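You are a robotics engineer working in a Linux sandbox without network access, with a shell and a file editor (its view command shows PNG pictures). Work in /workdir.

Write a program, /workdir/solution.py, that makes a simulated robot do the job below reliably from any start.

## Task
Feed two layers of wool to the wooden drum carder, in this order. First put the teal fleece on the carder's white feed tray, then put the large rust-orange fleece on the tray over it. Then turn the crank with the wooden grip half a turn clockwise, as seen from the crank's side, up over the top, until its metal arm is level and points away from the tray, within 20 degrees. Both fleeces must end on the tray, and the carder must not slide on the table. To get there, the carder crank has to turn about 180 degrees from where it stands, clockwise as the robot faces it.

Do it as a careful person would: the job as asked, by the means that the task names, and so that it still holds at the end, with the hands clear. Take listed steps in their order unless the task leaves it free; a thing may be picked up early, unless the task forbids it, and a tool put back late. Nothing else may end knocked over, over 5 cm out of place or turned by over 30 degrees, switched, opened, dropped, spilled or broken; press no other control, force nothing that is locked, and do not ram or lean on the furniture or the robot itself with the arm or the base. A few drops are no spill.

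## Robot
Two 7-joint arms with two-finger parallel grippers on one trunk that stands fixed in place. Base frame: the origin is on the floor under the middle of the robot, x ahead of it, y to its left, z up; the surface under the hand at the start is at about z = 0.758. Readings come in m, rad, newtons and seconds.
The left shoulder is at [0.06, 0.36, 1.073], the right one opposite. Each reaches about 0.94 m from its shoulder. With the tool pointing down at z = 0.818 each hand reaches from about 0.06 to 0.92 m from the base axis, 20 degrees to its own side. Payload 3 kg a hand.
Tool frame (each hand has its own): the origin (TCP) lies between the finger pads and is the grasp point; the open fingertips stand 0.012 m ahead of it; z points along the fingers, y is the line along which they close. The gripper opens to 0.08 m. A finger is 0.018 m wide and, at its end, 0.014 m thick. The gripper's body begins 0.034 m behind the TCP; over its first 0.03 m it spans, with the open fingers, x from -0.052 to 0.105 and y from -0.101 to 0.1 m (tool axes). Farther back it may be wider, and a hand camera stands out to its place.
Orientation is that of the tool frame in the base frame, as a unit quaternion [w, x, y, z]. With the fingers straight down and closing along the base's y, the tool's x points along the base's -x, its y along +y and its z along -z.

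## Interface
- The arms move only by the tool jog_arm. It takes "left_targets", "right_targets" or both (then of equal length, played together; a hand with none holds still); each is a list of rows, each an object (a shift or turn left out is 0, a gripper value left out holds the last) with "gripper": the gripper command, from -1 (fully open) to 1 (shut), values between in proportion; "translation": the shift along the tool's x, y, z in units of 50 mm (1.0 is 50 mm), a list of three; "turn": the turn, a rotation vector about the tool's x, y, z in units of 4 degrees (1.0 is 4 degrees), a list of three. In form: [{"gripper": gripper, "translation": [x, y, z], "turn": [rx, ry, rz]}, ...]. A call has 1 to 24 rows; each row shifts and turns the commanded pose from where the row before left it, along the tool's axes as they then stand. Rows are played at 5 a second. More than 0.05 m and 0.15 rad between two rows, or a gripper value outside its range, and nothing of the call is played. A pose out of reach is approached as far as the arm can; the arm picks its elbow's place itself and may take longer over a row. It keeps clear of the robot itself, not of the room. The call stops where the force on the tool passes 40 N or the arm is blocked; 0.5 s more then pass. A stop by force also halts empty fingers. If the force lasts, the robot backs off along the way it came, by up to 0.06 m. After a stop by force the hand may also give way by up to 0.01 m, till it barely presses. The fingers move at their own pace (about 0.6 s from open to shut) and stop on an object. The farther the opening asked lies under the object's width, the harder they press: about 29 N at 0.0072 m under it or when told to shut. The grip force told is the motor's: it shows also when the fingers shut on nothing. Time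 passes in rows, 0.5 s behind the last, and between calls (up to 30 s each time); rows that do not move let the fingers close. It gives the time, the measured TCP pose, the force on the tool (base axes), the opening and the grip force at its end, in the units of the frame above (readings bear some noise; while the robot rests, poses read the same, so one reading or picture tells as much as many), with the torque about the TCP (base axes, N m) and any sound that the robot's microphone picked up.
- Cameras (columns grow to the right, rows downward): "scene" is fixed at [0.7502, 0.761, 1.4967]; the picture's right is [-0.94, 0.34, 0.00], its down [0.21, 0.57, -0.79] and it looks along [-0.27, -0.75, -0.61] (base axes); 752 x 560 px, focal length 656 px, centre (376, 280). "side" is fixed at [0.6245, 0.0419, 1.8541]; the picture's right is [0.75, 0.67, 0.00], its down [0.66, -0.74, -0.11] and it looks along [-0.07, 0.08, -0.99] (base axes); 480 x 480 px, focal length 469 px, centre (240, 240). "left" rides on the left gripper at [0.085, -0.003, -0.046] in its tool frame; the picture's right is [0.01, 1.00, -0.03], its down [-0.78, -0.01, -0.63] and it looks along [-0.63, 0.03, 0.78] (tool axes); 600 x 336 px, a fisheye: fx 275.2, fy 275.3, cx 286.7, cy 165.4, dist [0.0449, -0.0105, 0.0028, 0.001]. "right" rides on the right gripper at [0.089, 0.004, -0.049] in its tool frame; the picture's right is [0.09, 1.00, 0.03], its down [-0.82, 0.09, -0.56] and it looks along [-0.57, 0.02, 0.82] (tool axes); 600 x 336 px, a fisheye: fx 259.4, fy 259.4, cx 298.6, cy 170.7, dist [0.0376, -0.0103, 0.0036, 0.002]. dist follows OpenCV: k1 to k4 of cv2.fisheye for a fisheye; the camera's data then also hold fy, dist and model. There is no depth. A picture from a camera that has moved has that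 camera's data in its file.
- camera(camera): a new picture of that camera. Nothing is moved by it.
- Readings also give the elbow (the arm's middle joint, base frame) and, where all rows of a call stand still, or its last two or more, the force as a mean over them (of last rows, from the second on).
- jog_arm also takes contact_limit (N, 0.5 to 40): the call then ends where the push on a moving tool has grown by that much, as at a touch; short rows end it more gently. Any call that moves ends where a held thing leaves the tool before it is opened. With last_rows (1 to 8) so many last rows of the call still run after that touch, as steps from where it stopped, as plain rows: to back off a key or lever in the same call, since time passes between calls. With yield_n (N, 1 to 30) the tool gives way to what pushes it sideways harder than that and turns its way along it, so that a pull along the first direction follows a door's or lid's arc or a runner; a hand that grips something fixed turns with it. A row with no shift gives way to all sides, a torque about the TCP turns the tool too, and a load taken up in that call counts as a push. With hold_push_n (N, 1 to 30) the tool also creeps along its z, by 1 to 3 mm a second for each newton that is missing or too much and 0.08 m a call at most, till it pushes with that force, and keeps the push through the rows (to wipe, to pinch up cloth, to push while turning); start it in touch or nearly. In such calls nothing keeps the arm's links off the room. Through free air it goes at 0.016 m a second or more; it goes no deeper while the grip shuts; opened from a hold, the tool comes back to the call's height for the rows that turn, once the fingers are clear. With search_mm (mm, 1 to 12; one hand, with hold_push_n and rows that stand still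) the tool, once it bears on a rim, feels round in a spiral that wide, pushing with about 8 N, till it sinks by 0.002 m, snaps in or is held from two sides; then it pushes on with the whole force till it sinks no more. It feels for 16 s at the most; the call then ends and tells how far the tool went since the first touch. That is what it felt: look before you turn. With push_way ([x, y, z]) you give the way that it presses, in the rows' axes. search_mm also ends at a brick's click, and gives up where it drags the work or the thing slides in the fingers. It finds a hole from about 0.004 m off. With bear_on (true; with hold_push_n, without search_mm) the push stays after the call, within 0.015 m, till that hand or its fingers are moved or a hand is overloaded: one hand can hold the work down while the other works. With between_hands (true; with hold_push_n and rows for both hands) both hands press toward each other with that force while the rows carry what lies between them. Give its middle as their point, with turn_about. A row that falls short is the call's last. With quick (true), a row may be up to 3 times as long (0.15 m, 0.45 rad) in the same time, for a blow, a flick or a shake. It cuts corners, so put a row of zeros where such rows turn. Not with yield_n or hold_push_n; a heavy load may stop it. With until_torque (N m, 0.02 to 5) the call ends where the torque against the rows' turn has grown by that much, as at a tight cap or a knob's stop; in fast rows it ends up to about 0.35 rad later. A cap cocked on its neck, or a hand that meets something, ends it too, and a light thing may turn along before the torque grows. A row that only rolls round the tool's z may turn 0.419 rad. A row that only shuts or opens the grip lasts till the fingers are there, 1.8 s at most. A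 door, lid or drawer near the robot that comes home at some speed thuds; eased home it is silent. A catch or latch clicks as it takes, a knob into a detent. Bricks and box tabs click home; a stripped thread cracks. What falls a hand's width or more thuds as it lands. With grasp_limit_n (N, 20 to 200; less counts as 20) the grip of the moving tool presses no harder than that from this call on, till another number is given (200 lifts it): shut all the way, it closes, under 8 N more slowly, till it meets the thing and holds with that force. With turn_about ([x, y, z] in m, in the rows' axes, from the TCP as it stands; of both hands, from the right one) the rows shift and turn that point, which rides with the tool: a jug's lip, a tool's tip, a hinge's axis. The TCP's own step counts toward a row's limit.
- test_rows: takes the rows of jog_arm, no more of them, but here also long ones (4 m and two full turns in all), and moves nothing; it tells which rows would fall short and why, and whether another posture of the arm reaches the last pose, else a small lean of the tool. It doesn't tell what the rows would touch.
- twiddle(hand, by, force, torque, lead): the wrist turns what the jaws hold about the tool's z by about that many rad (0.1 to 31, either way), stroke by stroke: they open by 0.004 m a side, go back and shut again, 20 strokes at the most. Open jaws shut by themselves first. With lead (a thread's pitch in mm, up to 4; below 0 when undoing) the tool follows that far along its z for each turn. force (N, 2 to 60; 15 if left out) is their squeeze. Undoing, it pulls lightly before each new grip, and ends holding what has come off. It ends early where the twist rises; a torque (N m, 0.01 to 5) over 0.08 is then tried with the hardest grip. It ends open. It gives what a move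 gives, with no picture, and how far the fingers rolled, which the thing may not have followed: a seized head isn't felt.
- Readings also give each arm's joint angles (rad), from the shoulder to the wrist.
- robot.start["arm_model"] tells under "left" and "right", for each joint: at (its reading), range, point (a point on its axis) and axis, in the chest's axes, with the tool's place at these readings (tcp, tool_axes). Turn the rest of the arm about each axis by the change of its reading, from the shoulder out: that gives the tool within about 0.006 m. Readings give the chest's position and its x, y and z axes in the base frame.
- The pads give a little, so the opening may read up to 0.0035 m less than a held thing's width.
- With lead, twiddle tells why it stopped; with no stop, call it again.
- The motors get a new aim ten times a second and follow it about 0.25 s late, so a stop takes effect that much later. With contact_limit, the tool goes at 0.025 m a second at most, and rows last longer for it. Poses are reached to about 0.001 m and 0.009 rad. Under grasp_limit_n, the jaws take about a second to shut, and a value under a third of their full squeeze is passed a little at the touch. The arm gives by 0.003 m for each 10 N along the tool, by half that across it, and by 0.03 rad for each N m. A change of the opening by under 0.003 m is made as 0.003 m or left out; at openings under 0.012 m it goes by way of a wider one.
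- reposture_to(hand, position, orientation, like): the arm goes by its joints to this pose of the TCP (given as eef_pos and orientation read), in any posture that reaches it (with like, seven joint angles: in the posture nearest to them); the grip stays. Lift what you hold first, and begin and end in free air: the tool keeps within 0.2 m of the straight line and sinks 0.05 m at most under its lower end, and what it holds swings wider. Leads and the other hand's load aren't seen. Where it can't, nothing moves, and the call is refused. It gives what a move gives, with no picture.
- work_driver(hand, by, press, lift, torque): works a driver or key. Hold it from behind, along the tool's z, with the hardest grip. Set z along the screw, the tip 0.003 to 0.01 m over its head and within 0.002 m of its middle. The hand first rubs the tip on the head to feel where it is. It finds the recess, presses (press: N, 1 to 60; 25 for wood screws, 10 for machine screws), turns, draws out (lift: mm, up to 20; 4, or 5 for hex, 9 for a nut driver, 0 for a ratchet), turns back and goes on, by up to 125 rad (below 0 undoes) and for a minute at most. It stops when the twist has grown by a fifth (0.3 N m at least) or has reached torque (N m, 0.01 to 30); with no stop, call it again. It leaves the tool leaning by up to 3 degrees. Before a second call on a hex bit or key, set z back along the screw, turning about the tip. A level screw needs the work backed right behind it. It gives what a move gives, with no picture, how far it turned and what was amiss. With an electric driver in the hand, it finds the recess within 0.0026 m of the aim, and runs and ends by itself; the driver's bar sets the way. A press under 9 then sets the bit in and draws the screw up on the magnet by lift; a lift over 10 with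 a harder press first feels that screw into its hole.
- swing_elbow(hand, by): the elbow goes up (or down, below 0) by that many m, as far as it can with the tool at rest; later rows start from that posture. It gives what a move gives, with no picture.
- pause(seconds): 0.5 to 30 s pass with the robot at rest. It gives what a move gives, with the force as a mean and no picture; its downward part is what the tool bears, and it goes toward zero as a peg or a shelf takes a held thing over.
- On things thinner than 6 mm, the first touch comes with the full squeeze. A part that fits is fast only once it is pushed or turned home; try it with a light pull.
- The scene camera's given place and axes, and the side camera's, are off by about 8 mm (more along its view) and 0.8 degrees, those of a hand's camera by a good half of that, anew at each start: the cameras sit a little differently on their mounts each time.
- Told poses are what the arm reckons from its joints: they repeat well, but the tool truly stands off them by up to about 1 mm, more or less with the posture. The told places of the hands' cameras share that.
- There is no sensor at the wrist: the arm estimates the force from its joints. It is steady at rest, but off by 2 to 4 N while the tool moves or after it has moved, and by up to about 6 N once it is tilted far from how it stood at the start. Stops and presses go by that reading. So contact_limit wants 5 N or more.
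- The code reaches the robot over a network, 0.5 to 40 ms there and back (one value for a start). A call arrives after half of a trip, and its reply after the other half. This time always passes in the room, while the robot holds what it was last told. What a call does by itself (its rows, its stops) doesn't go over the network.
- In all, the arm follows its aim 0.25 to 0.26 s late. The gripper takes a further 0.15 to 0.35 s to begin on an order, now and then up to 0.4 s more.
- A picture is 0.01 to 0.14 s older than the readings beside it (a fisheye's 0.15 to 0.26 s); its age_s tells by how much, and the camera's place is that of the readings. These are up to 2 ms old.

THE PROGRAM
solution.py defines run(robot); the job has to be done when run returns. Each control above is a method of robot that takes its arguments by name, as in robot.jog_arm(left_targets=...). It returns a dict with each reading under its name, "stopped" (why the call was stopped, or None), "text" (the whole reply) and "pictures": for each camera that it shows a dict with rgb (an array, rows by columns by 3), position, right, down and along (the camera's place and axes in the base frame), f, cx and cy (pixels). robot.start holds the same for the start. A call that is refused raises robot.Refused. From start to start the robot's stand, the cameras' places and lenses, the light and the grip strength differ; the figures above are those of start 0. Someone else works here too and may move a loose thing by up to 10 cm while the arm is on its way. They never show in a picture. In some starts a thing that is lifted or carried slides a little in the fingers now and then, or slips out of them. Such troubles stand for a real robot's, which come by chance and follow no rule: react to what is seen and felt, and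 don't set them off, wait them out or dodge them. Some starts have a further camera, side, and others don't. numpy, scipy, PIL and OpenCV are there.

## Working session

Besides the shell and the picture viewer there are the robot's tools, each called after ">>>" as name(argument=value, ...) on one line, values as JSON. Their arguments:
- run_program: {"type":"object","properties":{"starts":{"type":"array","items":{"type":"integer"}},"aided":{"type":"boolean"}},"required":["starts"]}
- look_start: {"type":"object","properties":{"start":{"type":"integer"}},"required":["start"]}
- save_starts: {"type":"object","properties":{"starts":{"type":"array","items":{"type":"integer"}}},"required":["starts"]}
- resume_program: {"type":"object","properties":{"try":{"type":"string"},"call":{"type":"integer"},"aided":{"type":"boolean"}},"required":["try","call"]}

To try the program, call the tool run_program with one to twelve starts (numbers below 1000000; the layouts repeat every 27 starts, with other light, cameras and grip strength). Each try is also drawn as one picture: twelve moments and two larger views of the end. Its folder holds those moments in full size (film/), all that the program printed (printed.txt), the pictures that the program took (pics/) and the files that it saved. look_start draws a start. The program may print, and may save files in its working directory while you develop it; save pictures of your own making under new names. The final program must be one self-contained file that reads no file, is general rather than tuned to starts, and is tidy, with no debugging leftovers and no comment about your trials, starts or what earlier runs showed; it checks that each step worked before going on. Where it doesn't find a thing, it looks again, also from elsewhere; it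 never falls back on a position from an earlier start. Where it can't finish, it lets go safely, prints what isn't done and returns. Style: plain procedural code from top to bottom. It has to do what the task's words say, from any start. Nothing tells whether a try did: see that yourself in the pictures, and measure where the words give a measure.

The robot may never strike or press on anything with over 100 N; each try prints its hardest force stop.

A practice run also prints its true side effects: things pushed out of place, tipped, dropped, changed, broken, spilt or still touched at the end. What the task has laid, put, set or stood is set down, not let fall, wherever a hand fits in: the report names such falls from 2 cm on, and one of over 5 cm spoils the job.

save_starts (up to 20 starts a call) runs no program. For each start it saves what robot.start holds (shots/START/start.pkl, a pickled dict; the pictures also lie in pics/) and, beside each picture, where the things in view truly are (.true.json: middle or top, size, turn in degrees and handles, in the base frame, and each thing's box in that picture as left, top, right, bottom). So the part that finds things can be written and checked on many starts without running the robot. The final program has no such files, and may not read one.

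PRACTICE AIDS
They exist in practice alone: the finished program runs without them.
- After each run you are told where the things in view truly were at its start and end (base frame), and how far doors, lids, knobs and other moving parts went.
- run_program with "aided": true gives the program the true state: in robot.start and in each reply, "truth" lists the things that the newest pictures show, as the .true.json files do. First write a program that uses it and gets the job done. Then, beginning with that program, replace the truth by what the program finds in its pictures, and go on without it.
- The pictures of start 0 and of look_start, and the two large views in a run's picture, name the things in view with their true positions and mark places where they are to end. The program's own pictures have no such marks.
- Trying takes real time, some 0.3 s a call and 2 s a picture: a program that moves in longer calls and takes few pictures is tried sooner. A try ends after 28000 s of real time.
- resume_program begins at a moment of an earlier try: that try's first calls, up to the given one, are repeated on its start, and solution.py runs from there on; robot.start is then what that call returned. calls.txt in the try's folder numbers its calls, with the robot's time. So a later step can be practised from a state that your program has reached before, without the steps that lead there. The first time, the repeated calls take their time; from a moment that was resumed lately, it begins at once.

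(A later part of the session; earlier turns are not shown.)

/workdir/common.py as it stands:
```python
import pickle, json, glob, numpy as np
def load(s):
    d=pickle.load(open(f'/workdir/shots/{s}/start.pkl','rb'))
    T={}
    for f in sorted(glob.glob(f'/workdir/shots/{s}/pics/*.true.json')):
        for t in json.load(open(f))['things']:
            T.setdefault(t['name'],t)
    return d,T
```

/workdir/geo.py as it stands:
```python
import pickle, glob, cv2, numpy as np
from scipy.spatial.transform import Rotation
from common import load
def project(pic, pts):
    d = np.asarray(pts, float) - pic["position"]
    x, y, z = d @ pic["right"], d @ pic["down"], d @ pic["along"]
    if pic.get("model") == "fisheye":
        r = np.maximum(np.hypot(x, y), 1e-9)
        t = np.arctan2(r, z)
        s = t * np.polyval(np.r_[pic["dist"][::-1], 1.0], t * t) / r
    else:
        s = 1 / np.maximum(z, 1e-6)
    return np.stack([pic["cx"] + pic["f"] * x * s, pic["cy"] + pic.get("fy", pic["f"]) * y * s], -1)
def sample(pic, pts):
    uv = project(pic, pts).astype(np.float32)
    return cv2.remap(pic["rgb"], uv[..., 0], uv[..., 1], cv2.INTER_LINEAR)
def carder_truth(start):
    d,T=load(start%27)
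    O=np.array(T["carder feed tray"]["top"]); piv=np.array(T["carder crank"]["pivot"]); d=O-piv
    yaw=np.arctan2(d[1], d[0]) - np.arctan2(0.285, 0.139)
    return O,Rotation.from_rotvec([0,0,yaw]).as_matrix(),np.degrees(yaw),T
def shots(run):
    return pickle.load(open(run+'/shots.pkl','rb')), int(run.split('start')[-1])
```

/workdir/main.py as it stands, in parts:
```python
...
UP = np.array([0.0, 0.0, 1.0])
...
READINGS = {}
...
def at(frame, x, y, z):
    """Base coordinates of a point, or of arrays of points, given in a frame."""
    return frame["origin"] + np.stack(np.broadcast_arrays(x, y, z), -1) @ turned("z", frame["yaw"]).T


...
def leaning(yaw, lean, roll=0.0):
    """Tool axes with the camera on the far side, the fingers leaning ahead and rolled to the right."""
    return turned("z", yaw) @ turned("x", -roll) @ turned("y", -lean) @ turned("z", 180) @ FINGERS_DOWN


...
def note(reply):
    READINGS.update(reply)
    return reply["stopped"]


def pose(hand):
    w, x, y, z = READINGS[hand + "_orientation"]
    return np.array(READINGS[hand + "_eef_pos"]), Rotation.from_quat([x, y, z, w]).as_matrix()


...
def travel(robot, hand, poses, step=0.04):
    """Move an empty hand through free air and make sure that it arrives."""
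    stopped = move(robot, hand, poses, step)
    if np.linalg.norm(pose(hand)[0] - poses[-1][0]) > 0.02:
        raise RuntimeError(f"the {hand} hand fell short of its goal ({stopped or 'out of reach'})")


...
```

View /workdir/v/a.png

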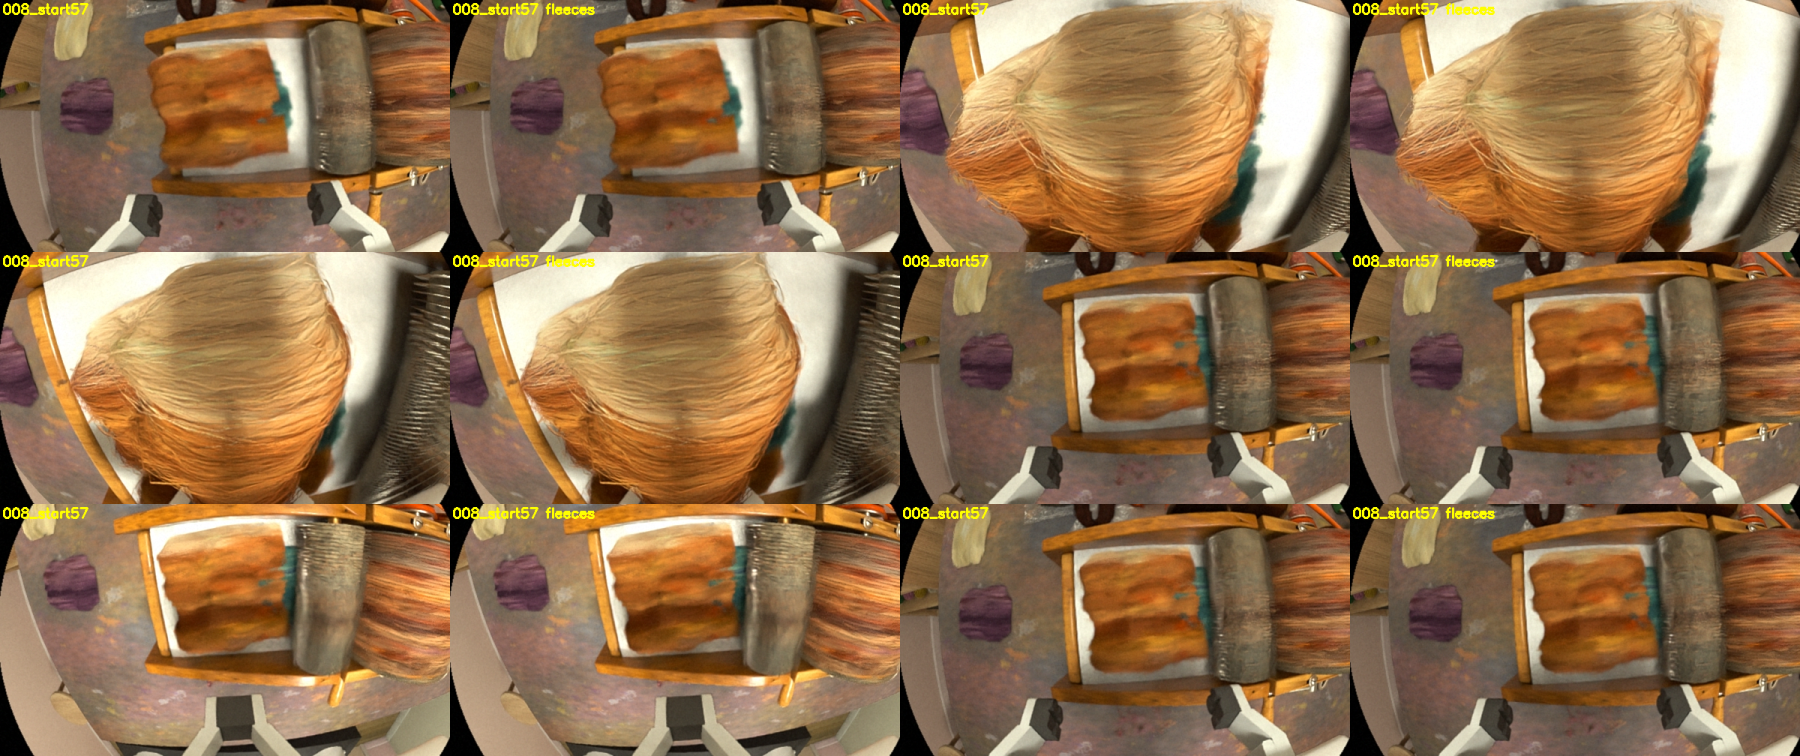

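```bash
cd /workdir && tail -20 runs/008_start57/tests.txt | cut -c1-110; cat > exp5.py <<'E'

def run(robot):
    note(robot.start)
    carder = {"origin": np.array([0.758, 0.092, 0.851]), "yaw": 6.2, "lean": 12}
    travel(robot, "left", [(np.array([0.42, 0.15, 1.13]), leaning(0, 25))])
    p, R = pose("left")
    leans = (-20, -10, 0, 12, 25, 35)
    for y in (0.1, 0.2, 0.28, 0.36, 0.46):
        line = []
        for x in (0.24, 0.28, 0.31, 0.34, 0.38, 0.43):
            out = ""
            for lean in leans:
                Q = leaning(0, lean)
                rows = [{"translation": ((np.array([x, y, 0.95]) - p) @ R / 0.05).tolist(), "turn": (np.degrees(Rotation.from_matrix(R.T @ Q).as_rotvec()) / 4).tolist()},
                        {"translation": (-0.18 * UP @ Q / 0.05).tolist()}]
                out += "x" if "fall short" in robot._r.test_rows(left_targets=rows)["text"] else "o"
            line.append(out)
        print(y, " ".join(line))
E
cat main.py exp5.py devtail.py > solution.py
```

```text
0.35 -0.35 -10 'every row is in reach' ['stopped', 'text', 'every row is in reach', 'truth', 'pictures']
0.35 -0.35 0 'every row is in reach' ['stopped', 'text', 'every row is in reach', 'truth', 'pictures']
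0.35 -0.35 12 'every row is in reach' ['stopped', 'text', 'every row is in reach', 'truth', 'pictures']
0.35 -0.35 25 'every row is in reach' ['stopped', 'text', 'every row is in reach', 'truth', 'pictures']
0.35 -0.35 35 'left hand would fall short: row 1 (row 1: the arm would meet the other arm; short by 0.011 m an
0.45 -0.35 -10 'left hand would fall short: row 1, 2 (row 1: the arm is stretched; short by 0.03 m and 0.052 r
0.45 -0.35 0 'left hand would fall short: row 1, 2 (row 1: the arm is stretched; short by 0.01 m and 0.017 rad
0.45 -0.35 12 'every row is in reach' ['stopped', 'text', 'every row is in reach', 'truth', 'pictures']
0.45 -0.35 25 'every row is in reach' ['stopped', 'text', 'every row is in reach', 'truth', 'pictures']
0.45 -0.35 35 'every row is in reach' ['stopped', 'text', 'every row is in reach', 'truth', 'pictures']
0.42 0.2 -10 'every row is in reach' ['stopped', 'text', 'every row is in reach', 'truth', 'pictures']
0.42 0.2 0 'every row is in reach' ['stopped', 'text', 'every row is in reach', 'truth', 'pictures']
0.42 0.2 12 'every row is in reach' ['stopped', 'text', 'every row is in reach', 'truth', 'pictures']
0.42 0.2 25 'every row is in reach' ['stopped', 'text', 'every row is in reach', 'truth', 'pictures']
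0.42 0.2 35 'every row is in reach' ['stopped', 'text', 'every row is in reach', 'truth', 'pictures']
0.5 0.3 -10 'every row is in reach' ['stopped', 'text', 'every row is in reach', 'truth', 'pictures']
0.5 0.3 0 'every row is in reach' ['stopped', 'text', 'every row is in reach', 'truth', 'pictures']
0.5 0.3 12 'every row is in reach' ['stopped', 'text', 'every row is in reach', 'truth', 'pictures']
0.5 0.3 25 'every row is in reach' ['stopped', 'text', 'every row is in reach', 'truth', 'pictures']
0.5 0.3 35 'every row is in reach' ['stopped', 'text', 'every row is in reach', 'truth', 'pictures']
```

>>> resume_program(try="007_start57", call=53, aided=true)

```text
start 57: the program ran to its end; ended at 88 s after 181 calls; force stops 0; side effects: none; picture: runs/009_start57/film.png
truly, at the start (base frame, m): teal wool fleece middle [0.375, -0.085, 0.756], its own corners [[0.299, -0.017, 0.756], [0.328, -0.175, 0.756], [0.451, -0.153, 0.756], [0.422, 0.005, 0.756]], 100% lying open; carder feed tray top [0.758, 0.092, 0.851], turned -84.0 degrees; rust and gold wool fleece middle [0.346, 0.184, 0.756], its own corners [[0.24, 0.302, 0.756], [0.267, 0.045, 0.756], [0.452, 0.065, 0.756], [0.425, 0.322, 0.756]], 100% lying open; carder crank middle [0.647, -0.181, 0.888], turned to -130.0 degrees (shut 0.0, open 360.0); small carding roller middle [0.813, -0.033, 0.899], turned to 34.9 degrees (shut 0.0, open 360.0); wooden crank grip middle [0.584, -0.128, 0.888], turned to -0.0 degrees (shut 0.0, open 360.0); drum carder middle [0.784, -0.051, 0.871], turned -84.0 degrees; carding drum middle [0.789, -0.19, 0.887], turned to -130.0 degrees (shut 0.0, open 360.0)
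truly, at the end (base frame, m): teal wool fleece middle [0.755, 0.1, 0.854], its own corners [[0.676, 0.164, 0.854], [0.712, 0.008, 0.854], [0.833, 0.037, 0.854], [0.798, 0.192, 0.854]], 100% lying open; carder feed tray top [0.758, 0.092, 0.851], turned -84.0 degrees; rust and gold wool fleece middle [0.75, 0.132, 0.865], its own corners [[0.677, 0.139, 0.858], [0.685, 0.02, 0.856], [0.859, 0.066, 0.854], [0.839, 0.137, 0.854]], 63% lying open; carder crank middle [0.647, -0.181, 0.888], turned to -130.0 degrees (shut 0.0, open 360.0); wooden crank grip middle [0.584, -0.128, 0.888], turned to -0.0 degrees (shut 0.0, open 360.0)
truly, parts that move: carder crank turns from 0 (shut) to 360 (open) degrees: -130 at the start, -130 to -130 on the way, -130 at the end; small carding roller turns from 0 (shut) to 360 (open) degrees: 34.9 at the start, 34.9 to 34.9 on the way, 34.9 at the end; wooden crank grip turns from 0 (shut) to 360 (open) degrees: -0 at the start, -0 to -0 on the way, -0 at the end; carding drum turns from 0 (shut) to 360 (open) degrees: -130 at the start, -130 to -130 on the way, -130 at the end
0.1 ooxxxx oooxxx ooooxx ooooox oooooo oooooo
0.2 ooxxxx oooxxx ooooxx ooooox oooooo ooooox
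0.28 oxxxxx ooxxxx ooxxxx oooxxx oooxxx ooooxx
0.36 xxxxxx oxxxxx ooxxxx ooxxxx oooxxx oooxxx
0.46 xxxxxx oxxxxx ooxxxx ooxxxx oooxxx oooxxx
clock 84.8 calls 1 pics 0
```

```bash
cd /workdir && cat > exp5.py <<'E'

def run(robot):
    note(robot.start)
    travel(robot, "left", [(np.array([0.42, 0.15, 1.13]), leaning(0, 25))])
    p, R = pose("left"); print(READINGS["left_joint angles"], READINGS["left_elbow"])
    for x, y, lean in ((0.38, 0.28, 12), (0.43, 0.36, 12), (0.43, 0.28, 25), (0.28, 0.1, 12), (0.43, 0.2, 35), (0.34, 0.36, 0)):
        for h in (0.19, 0.12):
            Q = leaning(0, lean)
            rows = [{"translation": ((np.array([x, y, 0.76 + h]) - p) @ R / 0.05).tolist(), "turn": (np.degrees(Rotation.from_matrix(R.T @ Q).as_rotvec()) / 4).tolist()},
                    {"translation": ((0.01 - h) * UP @ Q / 0.05).tolist()}]
            print(x, y, lean, h, robot._r.test_rows(left_targets=rows)["text"][10:130])
E
cat main.py exp5.py devtail.py > solution.py; python3 - <<'E'
from geo import *
for r in ('006_start44','007_start54','006_start40','006_start42'):
    S,_=shots('runs/'+r)
    for s in S[7:10]: print(r,s['state']['left_eef_pos'],s['state']['left_joint angles'],s['state']['left_elbow'])
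E
```

```text
006_start44 [0.4301, 0.1276, 1.1399] [0.527, -0.585, 0.117, 2.588, -0.407, 0.777, -2.162] [-0.0362, 0.405, 1.382]
006_start44 [0.3856, 0.2511, 0.9673] [0.504, -0.574, -0.208, 2.964, -0.367, 0.579, -2.433] [-0.0221, 0.4249, 1.382]
006_start44 [0.3853, 0.2775, 0.8266] [0.084, 0.052, -0.075, 2.876, -1.314, 0.019, -1.724] [0.1589, 0.358, 1.384]
007_start54 [0.4658, 0.1885, 1.1367] [0.3, -0.597, 0.155, 2.625, -0.3, 0.677, -2.393] [-0.0491, 0.381, 1.3799]
007_start54 [0.4156, 0.3153, 0.9434] [0.255, -0.443, -0.176, 2.971, -0.325, 0.391, -2.658] [0.0032, 0.3901, 1.3931]
007_start54 [0.4109, 0.3416, 0.8031] [-0.415, 0.225, 0.213, 2.688, -1.93, 0.024, -1.316] [0.2029, 0.404, 1.3631]
006_start40 [0.3885, 0.0868, 1.1319] [0.686, -0.595, 0.11, 2.606, -0.45, 0.817, -2.039] [-0.0298, 0.4219, 1.3812]
006_start40 [0.3466, 0.2118, 0.9531] [0.651, -0.607, -0.201, 3.025, -0.415, 0.576, -2.271] [-0.021, 0.4421, 1.379]
006_start40 [0.3466, 0.2398, 0.8133] [0.719, 0.105, -0.567, 2.841, -1.714, -0.01, -1.206] [0.166, 0.3258, 1.3801]
006_start42 [0.4317, 0.1456, 1.1475] [0.38, -0.665, 0.188, 2.651, -0.183, 0.677, -2.566] [-0.067, 0.394, 1.372]
006_start42 [0.4112, 0.2796, 0.9687] [0.342, -0.522, -0.147, 2.95, -0.211, 0.483, -2.852] [-0.018, 0.4011, 1.3881]
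006_start42 [0.4145, 0.3076, 0.8277] [-0.124, 0.115, -0.003, 2.801, -1.405, -0.052, -1.953] [0.1769, 0.3752, 1.3769]
```

>>> resume_program(try="007_start57", call=53, aided=true)

```text
start 57: the program ran to its end; ended at 85 s after 13 calls; force stops 0; side effects: none; picture: runs/010_start57/film.png
truly, at the start (base frame, m): teal wool fleece middle [0.375, -0.085, 0.756], its own corners [[0.299, -0.017, 0.756], [0.328, -0.175, 0.756], [0.451, -0.153, 0.756], [0.422, 0.005, 0.756]], 100% lying open; carder feed tray top [0.758, 0.092, 0.851], turned -84.0 degrees; rust and gold wool fleece middle [0.346, 0.184, 0.756], its own corners [[0.24, 0.302, 0.756], [0.267, 0.045, 0.756], [0.452, 0.065, 0.756], [0.425, 0.322, 0.756]], 100% lying open; carder crank middle [0.647, -0.181, 0.888], turned to -130.0 degrees (shut 0.0, open 360.0); small carding roller middle [0.813, -0.033, 0.899], turned to 34.9 degrees (shut 0.0, open 360.0); wooden crank grip middle [0.584, -0.128, 0.888], turned to -0.0 degrees (shut 0.0, open 360.0); drum carder middle [0.784, -0.051, 0.871], turned -84.0 degrees; carding drum middle [0.789, -0.19, 0.887], turned to -130.0 degrees (shut 0.0, open 360.0)
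truly, at the end (base frame, m): teal wool fleece middle [0.755, 0.1, 0.854], its own corners [[0.676, 0.164, 0.854], [0.712, 0.008, 0.854], [0.833, 0.037, 0.854], [0.798, 0.192, 0.854]], 100% lying open; carder feed tray top [0.758, 0.092, 0.851], turned -84.0 degrees; rust and gold wool fleece middle [0.75, 0.132, 0.865], its own corners [[0.677, 0.139, 0.858], [0.685, 0.02, 0.856], [0.859, 0.066, 0.854], [0.839, 0.137, 0.854]], 63% lying open; carder crank middle [0.647, -0.181, 0.888], turned to -130.0 degrees (shut 0.0, open 360.0); wooden crank grip middle [0.584, -0.128, 0.888], turned to -0.0 degrees (shut 0.0, open 360.0)
truly, parts that move: carder crank turns from 0 (shut) to 360 (open) degrees: -130 at the start, -130 to -130 on the way, -130 at the end; small carding roller turns from 0 (shut) to 360 (open) degrees: 34.9 at the start, 34.9 to 34.9 on the way, 34.9 at the end; wooden crank grip turns from 0 (shut) to 360 (open) degrees: -0 at the start, -0 to -0 on the way, -0 at the end; carding drum turns from 0 (shut) to 360 (open) degrees: -130 at the start, -130 to -130 on the way, -130 at the end
[2.826, 0.946, -2.33, 2.62, 0.618, 0.899, -3.068] [-0.1331, 0.2339, 1.3043]
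0.38 0.28 12 0.19 would fall short: row 2 (row 2: joint 4 at its end (1 is at the shoulder); short by 0.062 m and 0.0 rad; another posture
0.38 0.28 12 0.12 would fall short: row 2 (row 2: joint 4 at its end (1 is at the shoulder); short by 0.058 m and 0.0 rad; another posture
0.43 0.36 12 0.19 would fall short: row 2 (row 2: the arm can't take that pose from this posture; short by 0.075 m and 0.0 rad; another po
0.43 0.36 12 0.12 would fall short: row 2 (row 2: the arm can't take that pose from this posture; short by 0.074 m and 0.0 rad; another po
0.43 0.28 25 0.19 would fall short: row 2 (row 2: joint 1, 6 at its end (1 is at the shoulder); short by 0.046 m and 0.0 rad; another post
0.43 0.28 25 0.12 would fall short: row 2 (row 2: joint 1, 6 at its end (1 is at the shoulder); short by 0.046 m and 0.0 rad; another post
0.28 0.1 12 0.19 would fall short: row 2 (row 2: joint 1, 2 at its end (1 is at the shoulder); short by 0.166 m and 0.0 rad; another post
0.28 0.1 12 0.12 would fall short: row 1, 2 (row 1: joint 1, 2 at its end (1 is at the shoulder); short by 0.025 m and 0.017 rad; another
0.43 0.2 35 0.19 would fall short: row 2 (row 2: joint 6 at its end (1 is at the shoulder); short by 0.058 m and 0.0 rad; another posture
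0.43 0.2 35 0.12 would fall short: row 2 (row 2: joint 6 at its end (1 is at the shoulder); short by 0.058 m and 0.0 rad; another posture
0.34 0.36 0 0.19 would fall short: row 2 (row 2: joint 4, 7 at its end (1 is at the shoulder); short by 0.135 m and 0.0 rad; another post
0.34 0.36 0 0.12 would fall short: row 1, 2 (row 1: joint 4, 7 at its end (1 is at the shoulder); short by 0.023 m and 0.035 rad; another
clock 84.8 calls 1 pics 0
```

```bash
cd /workdir && python3 - <<'E'
from geo import *
import glob
for r in sorted(glob.glob('runs/00[67]*')):
    S,st=shots(r)
    f=lambda i:' '.join('%5.2f'%v for v in S[i]['state']['left_joint angles'])
    p=S[9]['state']['left_eef_pos']
    print(st,f(5),'|','%.3f'%np.hypot(p[0]-0.06,p[1]-0.36),f(9),'|',f(10))
E
cat > ik.py <<'E'
from geo import *
import main as M
from scipy.optimize import least_squares
d,T=load(1); A=d['arm_model']['left']
def fk(q):
    R=np.eye(3); t=np.zeros(3)
    for i in range(7):
        Ri=Rotation.from_rotvec(np.array(A['axis'][i])*(q[i]-A['at'][i])).as_matrix(); p=np.array(A['point'][i])
        t=t+R@(p-Ri@p); R=R@Ri
    return R@A['tcp']+t+[0,0,1.073], R@np.array(A['tool_axes']).T
def ik(p,Q,q0=(0.4,0,0,2.5,0,0.8,-2.6)):
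    def f(q):
        a,R=fk(q); return np.r_[a-p,Rotation.from_matrix(R.T@Q).as_rotvec()*0.3,q[2]*0.05]
    r=least_squares(f,q0); return r.x,np.linalg.norm(r.fun[:6])
if __name__=='__main__':
    for x,y in ((0.3,0.36),(0.345,0.24),(0.385,0.28),(0.41,0.34),(0.465,0.235),(0.36,0.14),(0.38,-0.05),(0.44,0.05)):
        print(x,y,'d %.2f'%np.hypot(x-0.06,y-0.36),[ (l,np.round(ik(np.array([x,y,0.775]),M.leaning(0,l))[0][3:6],2).tolist()) for l in (-15,-5,5,15,25)])
E
python3 ik.py
```

```text
40  0.62  0.38  0.27  2.37 -0.80  0.38 -1.47 | 0.311  0.72  0.10 -0.57  2.84 -1.71 -0.01 -1.21 |  1.56  0.55 -1.22  2.06  0.53  0.35 -2.99
41  0.69  0.43  0.17  2.33 -0.89  0.34 -1.48 | 0.349  0.01  0.22  0.11  2.69 -1.91  0.05 -1.13 |  0.79  0.34 -0.43  1.92 -0.29  0.34 -2.49
42  0.39  0.27  0.34  2.52 -0.95  0.28 -1.62 | 0.358 -0.12  0.12 -0.00  2.80 -1.41 -0.05 -1.95 |  0.56  0.27 -0.25  1.96 -0.24  0.32 -2.70
43  0.58  0.52  0.37  2.11 -0.95  0.55 -1.39 | 0.387 -0.03  0.14  0.36  2.71 -1.59  0.16 -1.22 |  0.51  0.40 -0.06  1.72 -0.54  0.52 -2.25
44  0.48  0.34  0.29  2.39 -0.75  0.39 -1.60 | 0.336  0.08  0.05 -0.07  2.88 -1.31  0.02 -1.72 |  0.83  0.28 -0.58  2.00 -0.25  0.33 -2.52
45  0.83  0.48  0.23  2.12 -0.79  0.52 -1.47 | 0.379  0.36  0.09  0.08  2.76 -1.40  0.13 -1.36 |  0.85  0.38 -0.33  1.78 -0.41  0.48 -2.29
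46  0.71  0.42  0.16  2.33 -0.73  0.36 -1.50 | 0.316  0.35  0.14 -0.21  2.81 -1.77  0.03 -1.11 |  1.40  0.46 -1.11  2.04  0.27  0.34 -2.79
47  0.74  0.43  0.23  2.28 -0.70  0.42 -1.53 | 0.331  0.32  0.10 -0.03  2.84 -1.47  0.07 -1.37 |  0.92  0.27 -0.50  1.98 -0.42  0.39 -2.29
48  0.67  0.44  0.26  2.27 -0.74  0.43 -1.49 | 0.330  0.25  0.11 -0.01  2.83 -1.51  0.07 -1.32 |  0.96  0.29 -0.58  1.99 -0.37  0.38 -2.32
49  0.69  0.44  0.25  2.26 -0.76  0.43 -1.50 | 0.343  0.24  0.11  0.02  2.81 -1.49  0.07 -1.36 |  0.85  0.30 -0.45  1.92 -0.39  0.41 -2.34
50  0.61  0.41  0.36  2.29 -0.76  0.46 -1.51 | 0.331  0.10  0.04  0.18  2.89 -1.27  0.07 -1.59 |  0.97  0.27 -0.55  1.99 -0.37  0.38 -2.34
51  0.61  0.35  0.27  2.37 -0.73  0.39 -1.55 | 0.318  0.46  0.03 -0.33  2.90 -1.41  0.03 -1.55 |  1.42  0.42 -1.10  2.05  0.21  0.33 -2.80
52  1.02  0.41 -0.04  2.32 -0.50  0.35 -1.66 | 0.324  0.78  0.12 -0.53  2.84 -1.54 -0.00 -1.31 |  1.45  0.45 -1.06  2.02  0.21  0.35 -2.74
53  0.54  0.36  0.36  2.36 -0.76  0.43 -1.53 | 0.320  0.53  0.00 -0.39  2.92 -1.32  0.03 -1.66 |  1.41  0.39 -1.06  2.05  0.12  0.34 -2.72
54  0.39  0.37  0.21  2.44 -1.00  0.28 -1.49 | 0.351 -0.41  0.23  0.21  2.69 -1.93  0.02 -1.32 |  0.39  0.30 -0.24  1.94 -0.32  0.32 -2.58
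55  0.61  0.48  0.29  2.21 -0.77  0.46 -1.47 | 0.338  0.17  0.13  0.07  2.81 -1.51  0.09 -1.28 |  0.81  0.31 -0.45  1.94 -0.43  0.41 -2.26
56  0.39  0.49  0.41  2.20 -1.33  0.46 -1.28 | 0.433 -0.68  0.36  0.79  2.55 -2.00  0.25 -1.25 |  0.16  0.55  0.28  1.55 -0.62  0.53 -2.41
57  0.61  0.45  0.32  2.25 -0.78  0.46 -1.44 | 0.320  0.14  0.09  0.12  2.85 -1.53  0.09 -1.26 |  1.37  0.39 -1.01  2.05 -0.03  0.34 -2.52
0.3 0.36 d 0.24 [(-15, [3.01, -0.0, 0.29]), (-5, [3.11, 0.0, 0.01]), (5, [3.18, 0.0, -0.32]), (15, [3.21, 0.0, -0.72]), (25, [3.18, 0.0, -1.14])]
0.345 0.24 d 0.31 [(-15, [2.81, 0.27, 0.39]), (-5, [2.91, 0.29, 0.13]), (5, [2.98, 0.29, -0.15]), (15, [3.03, 0.32, -0.46]), (25, [3.04, 0.37, -0.78])]
0.385 0.28 d 0.33 [(-15, [2.73, 0.15, 0.44]), (-5, [2.83, 0.13, 0.18]), (5, [2.92, 0.27, -0.11]), (15, [2.97, 0.22, -0.42]), (25, [3.0, 0.23, -0.75])]
0.41 0.34 d 0.35 [(-15, [2.68, 0.03, 0.46]), (-5, [2.79, 0.03, 0.2]), (5, [2.88, 0.09, -0.08]), (15, [2.94, 0.06, -0.4]), (25, [2.97, 0.06, -0.73])]
0.465 0.235 d 0.42 [(-15, [2.45, 0.14, 0.57]), (-5, [2.56, 0.08, 0.32]), (5, [2.65, -0.32, 0.07]), (15, [2.7, 0.55, -0.22]), (25, [2.76, 0.39, -0.52])]
0.36 0.14 d 0.37 [(-15, [2.63, 0.34, 0.46]), (-5, [2.73, 0.24, 0.22]), (5, [2.74, -0.87, 0.05]), (15, [2.78, 0.9, -0.27]), (25, [2.82, 0.76, -0.53])]
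0.38 -0.05 d 0.52 [(-15, [2.16, 0.34, 0.65]), (-5, [2.26, 0.16, 0.45]), (5, [2.33, -0.24, 0.29]), (15, [2.31, -0.89, 0.26]), (25, [2.28, -1.35, 0.34])]
0.44 0.05 d 0.49 [(-15, [2.25, 0.27, 0.64]), (-5, [2.35, 0.14, 0.41]), (5, [2.43, -0.26, 0.21]), (15, [2.4, -1.11, 0.16]), (25, [2.26, 1.63, -0.37])]
```

```bash
cd /workdir && python3 - <<'E'
from ik import *
rows=[]
for st in range(27):
    O,C,yaw,T=carder_truth(st); c=dict(origin=O,yaw=yaw)
    reach=np.hypot(O[0]-0.06,O[1]-0.36); p=M.at(c,-0.4,0.16,0)
    rows.append((reach,st,np.hypot(p[0]-0.06,p[1]-0.36),c))
for reach,st,d,c in sorted(rows,key=lambda r:r[0])[::2]+sorted(rows,key=lambda r:r[0])[-2:-1]:
    out=[]
    for l in (0,5,10,15,20,25):
        o=[]
        for y,z,roll in ((0.022,0.017,0),(-0.045,0.16,15),(0.02,0.22,8)):
            q,e=ik(M.at(c,0,y,z),M.leaning(c['yaw'],l,roll),(0.4,0.8,0,1.3,0,0.8,-2.6)); o.append(q[3] if e<1e-3 else 0)
        out.append('/'.join('%.1f'%v for v in o))
    print('%2d reach %.3f d %.3f'%(st,reach,d),'  '.join(out))
E
```

```text
13 reach 0.736 d 0.305 1.4/1.3/1.3  1.5/1.4/1.4  1.6/1.5/1.5  1.7/1.6/1.6  1.7/1.7/1.7  1.8/1.7/1.8
 8 reach 0.743 d 0.313 1.4/1.2/1.2  1.5/1.3/1.3  1.6/1.4/1.4  1.6/1.5/1.5  1.7/1.6/1.6  1.7/1.7/1.7
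 3 reach 0.748 d 0.321 1.4/1.2/1.2  1.5/1.3/1.3  1.5/1.4/1.5  1.6/1.5/1.5  1.7/1.6/1.6  1.7/1.7/1.7
19 reach 0.750 d 0.320 1.3/1.2/1.2  1.4/1.3/1.3  1.5/1.4/1.4  1.6/1.5/1.5  1.7/1.6/1.6  1.7/1.7/1.7
25 reach 0.750 d 0.322 1.3/1.2/1.2  1.4/1.3/1.3  1.5/1.4/1.4  1.6/1.5/1.5  1.7/1.6/1.6  1.7/1.6/1.7
23 reach 0.760 d 0.330 1.3/1.1/1.1  1.4/1.2/1.2  1.5/1.3/1.4  1.6/1.4/1.5  1.6/1.5/1.5  1.7/1.6/1.6
22 reach 0.768 d 0.339 1.2/1.0/1.0  1.3/1.2/1.2  1.4/1.3/1.3  1.5/1.4/1.4  1.6/1.5/1.5  1.6/1.5/1.6
 5 reach 0.771 d 0.341 1.2/1.0/1.0  1.3/1.2/1.2  1.4/1.3/1.3  1.5/1.4/1.4  1.6/1.5/1.5  1.6/1.5/1.6
15 reach 0.774 d 0.354 1.1/0.9/0.8  1.3/1.1/1.0  1.4/1.2/1.2  1.5/1.4/1.3  1.5/1.5/1.4  1.6/1.5/1.5
11 reach 0.780 d 0.354 1.1/0.9/0.9  1.2/1.1/1.1  1.3/1.2/1.2  1.4/1.3/1.3  1.5/1.4/1.4  1.6/1.5/1.5
 6 reach 0.804 d 0.376 0.8/0.0/0.0  1.0/0.8/0.8  1.2/1.0/1.0  1.3/1.1/1.2  1.4/1.2/1.3  1.4/1.3/1.4
16 reach 0.812 d 0.384 0.7/0.0/0.0  1.0/0.5/0.6  1.1/0.9/0.9  1.2/1.1/1.1  1.3/1.2/1.2  1.4/1.3/1.3
 7 reach 0.852 d 0.426 0.0/0.0/0.0  0.0/0.0/0.0  0.0/0.0/0.0  0.8/0.0/0.0  1.0/0.7/0.8  1.1/0.9/1.0
10 reach 0.858 d 0.427 0.0/0.0/0.0  0.0/0.0/0.0  0.0/0.0/0.0  0.7/0.0/0.0  0.9/0.6/0.8  1.0/0.9/1.0
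 2 reach 0.854 d 0.426 0.0/0.0/0.0  0.0/0.0/0.0  0.0/0.0/0.0  0.8/0.0/0.0  1.0/0.8/0.8  1.1/1.0/1.0
```

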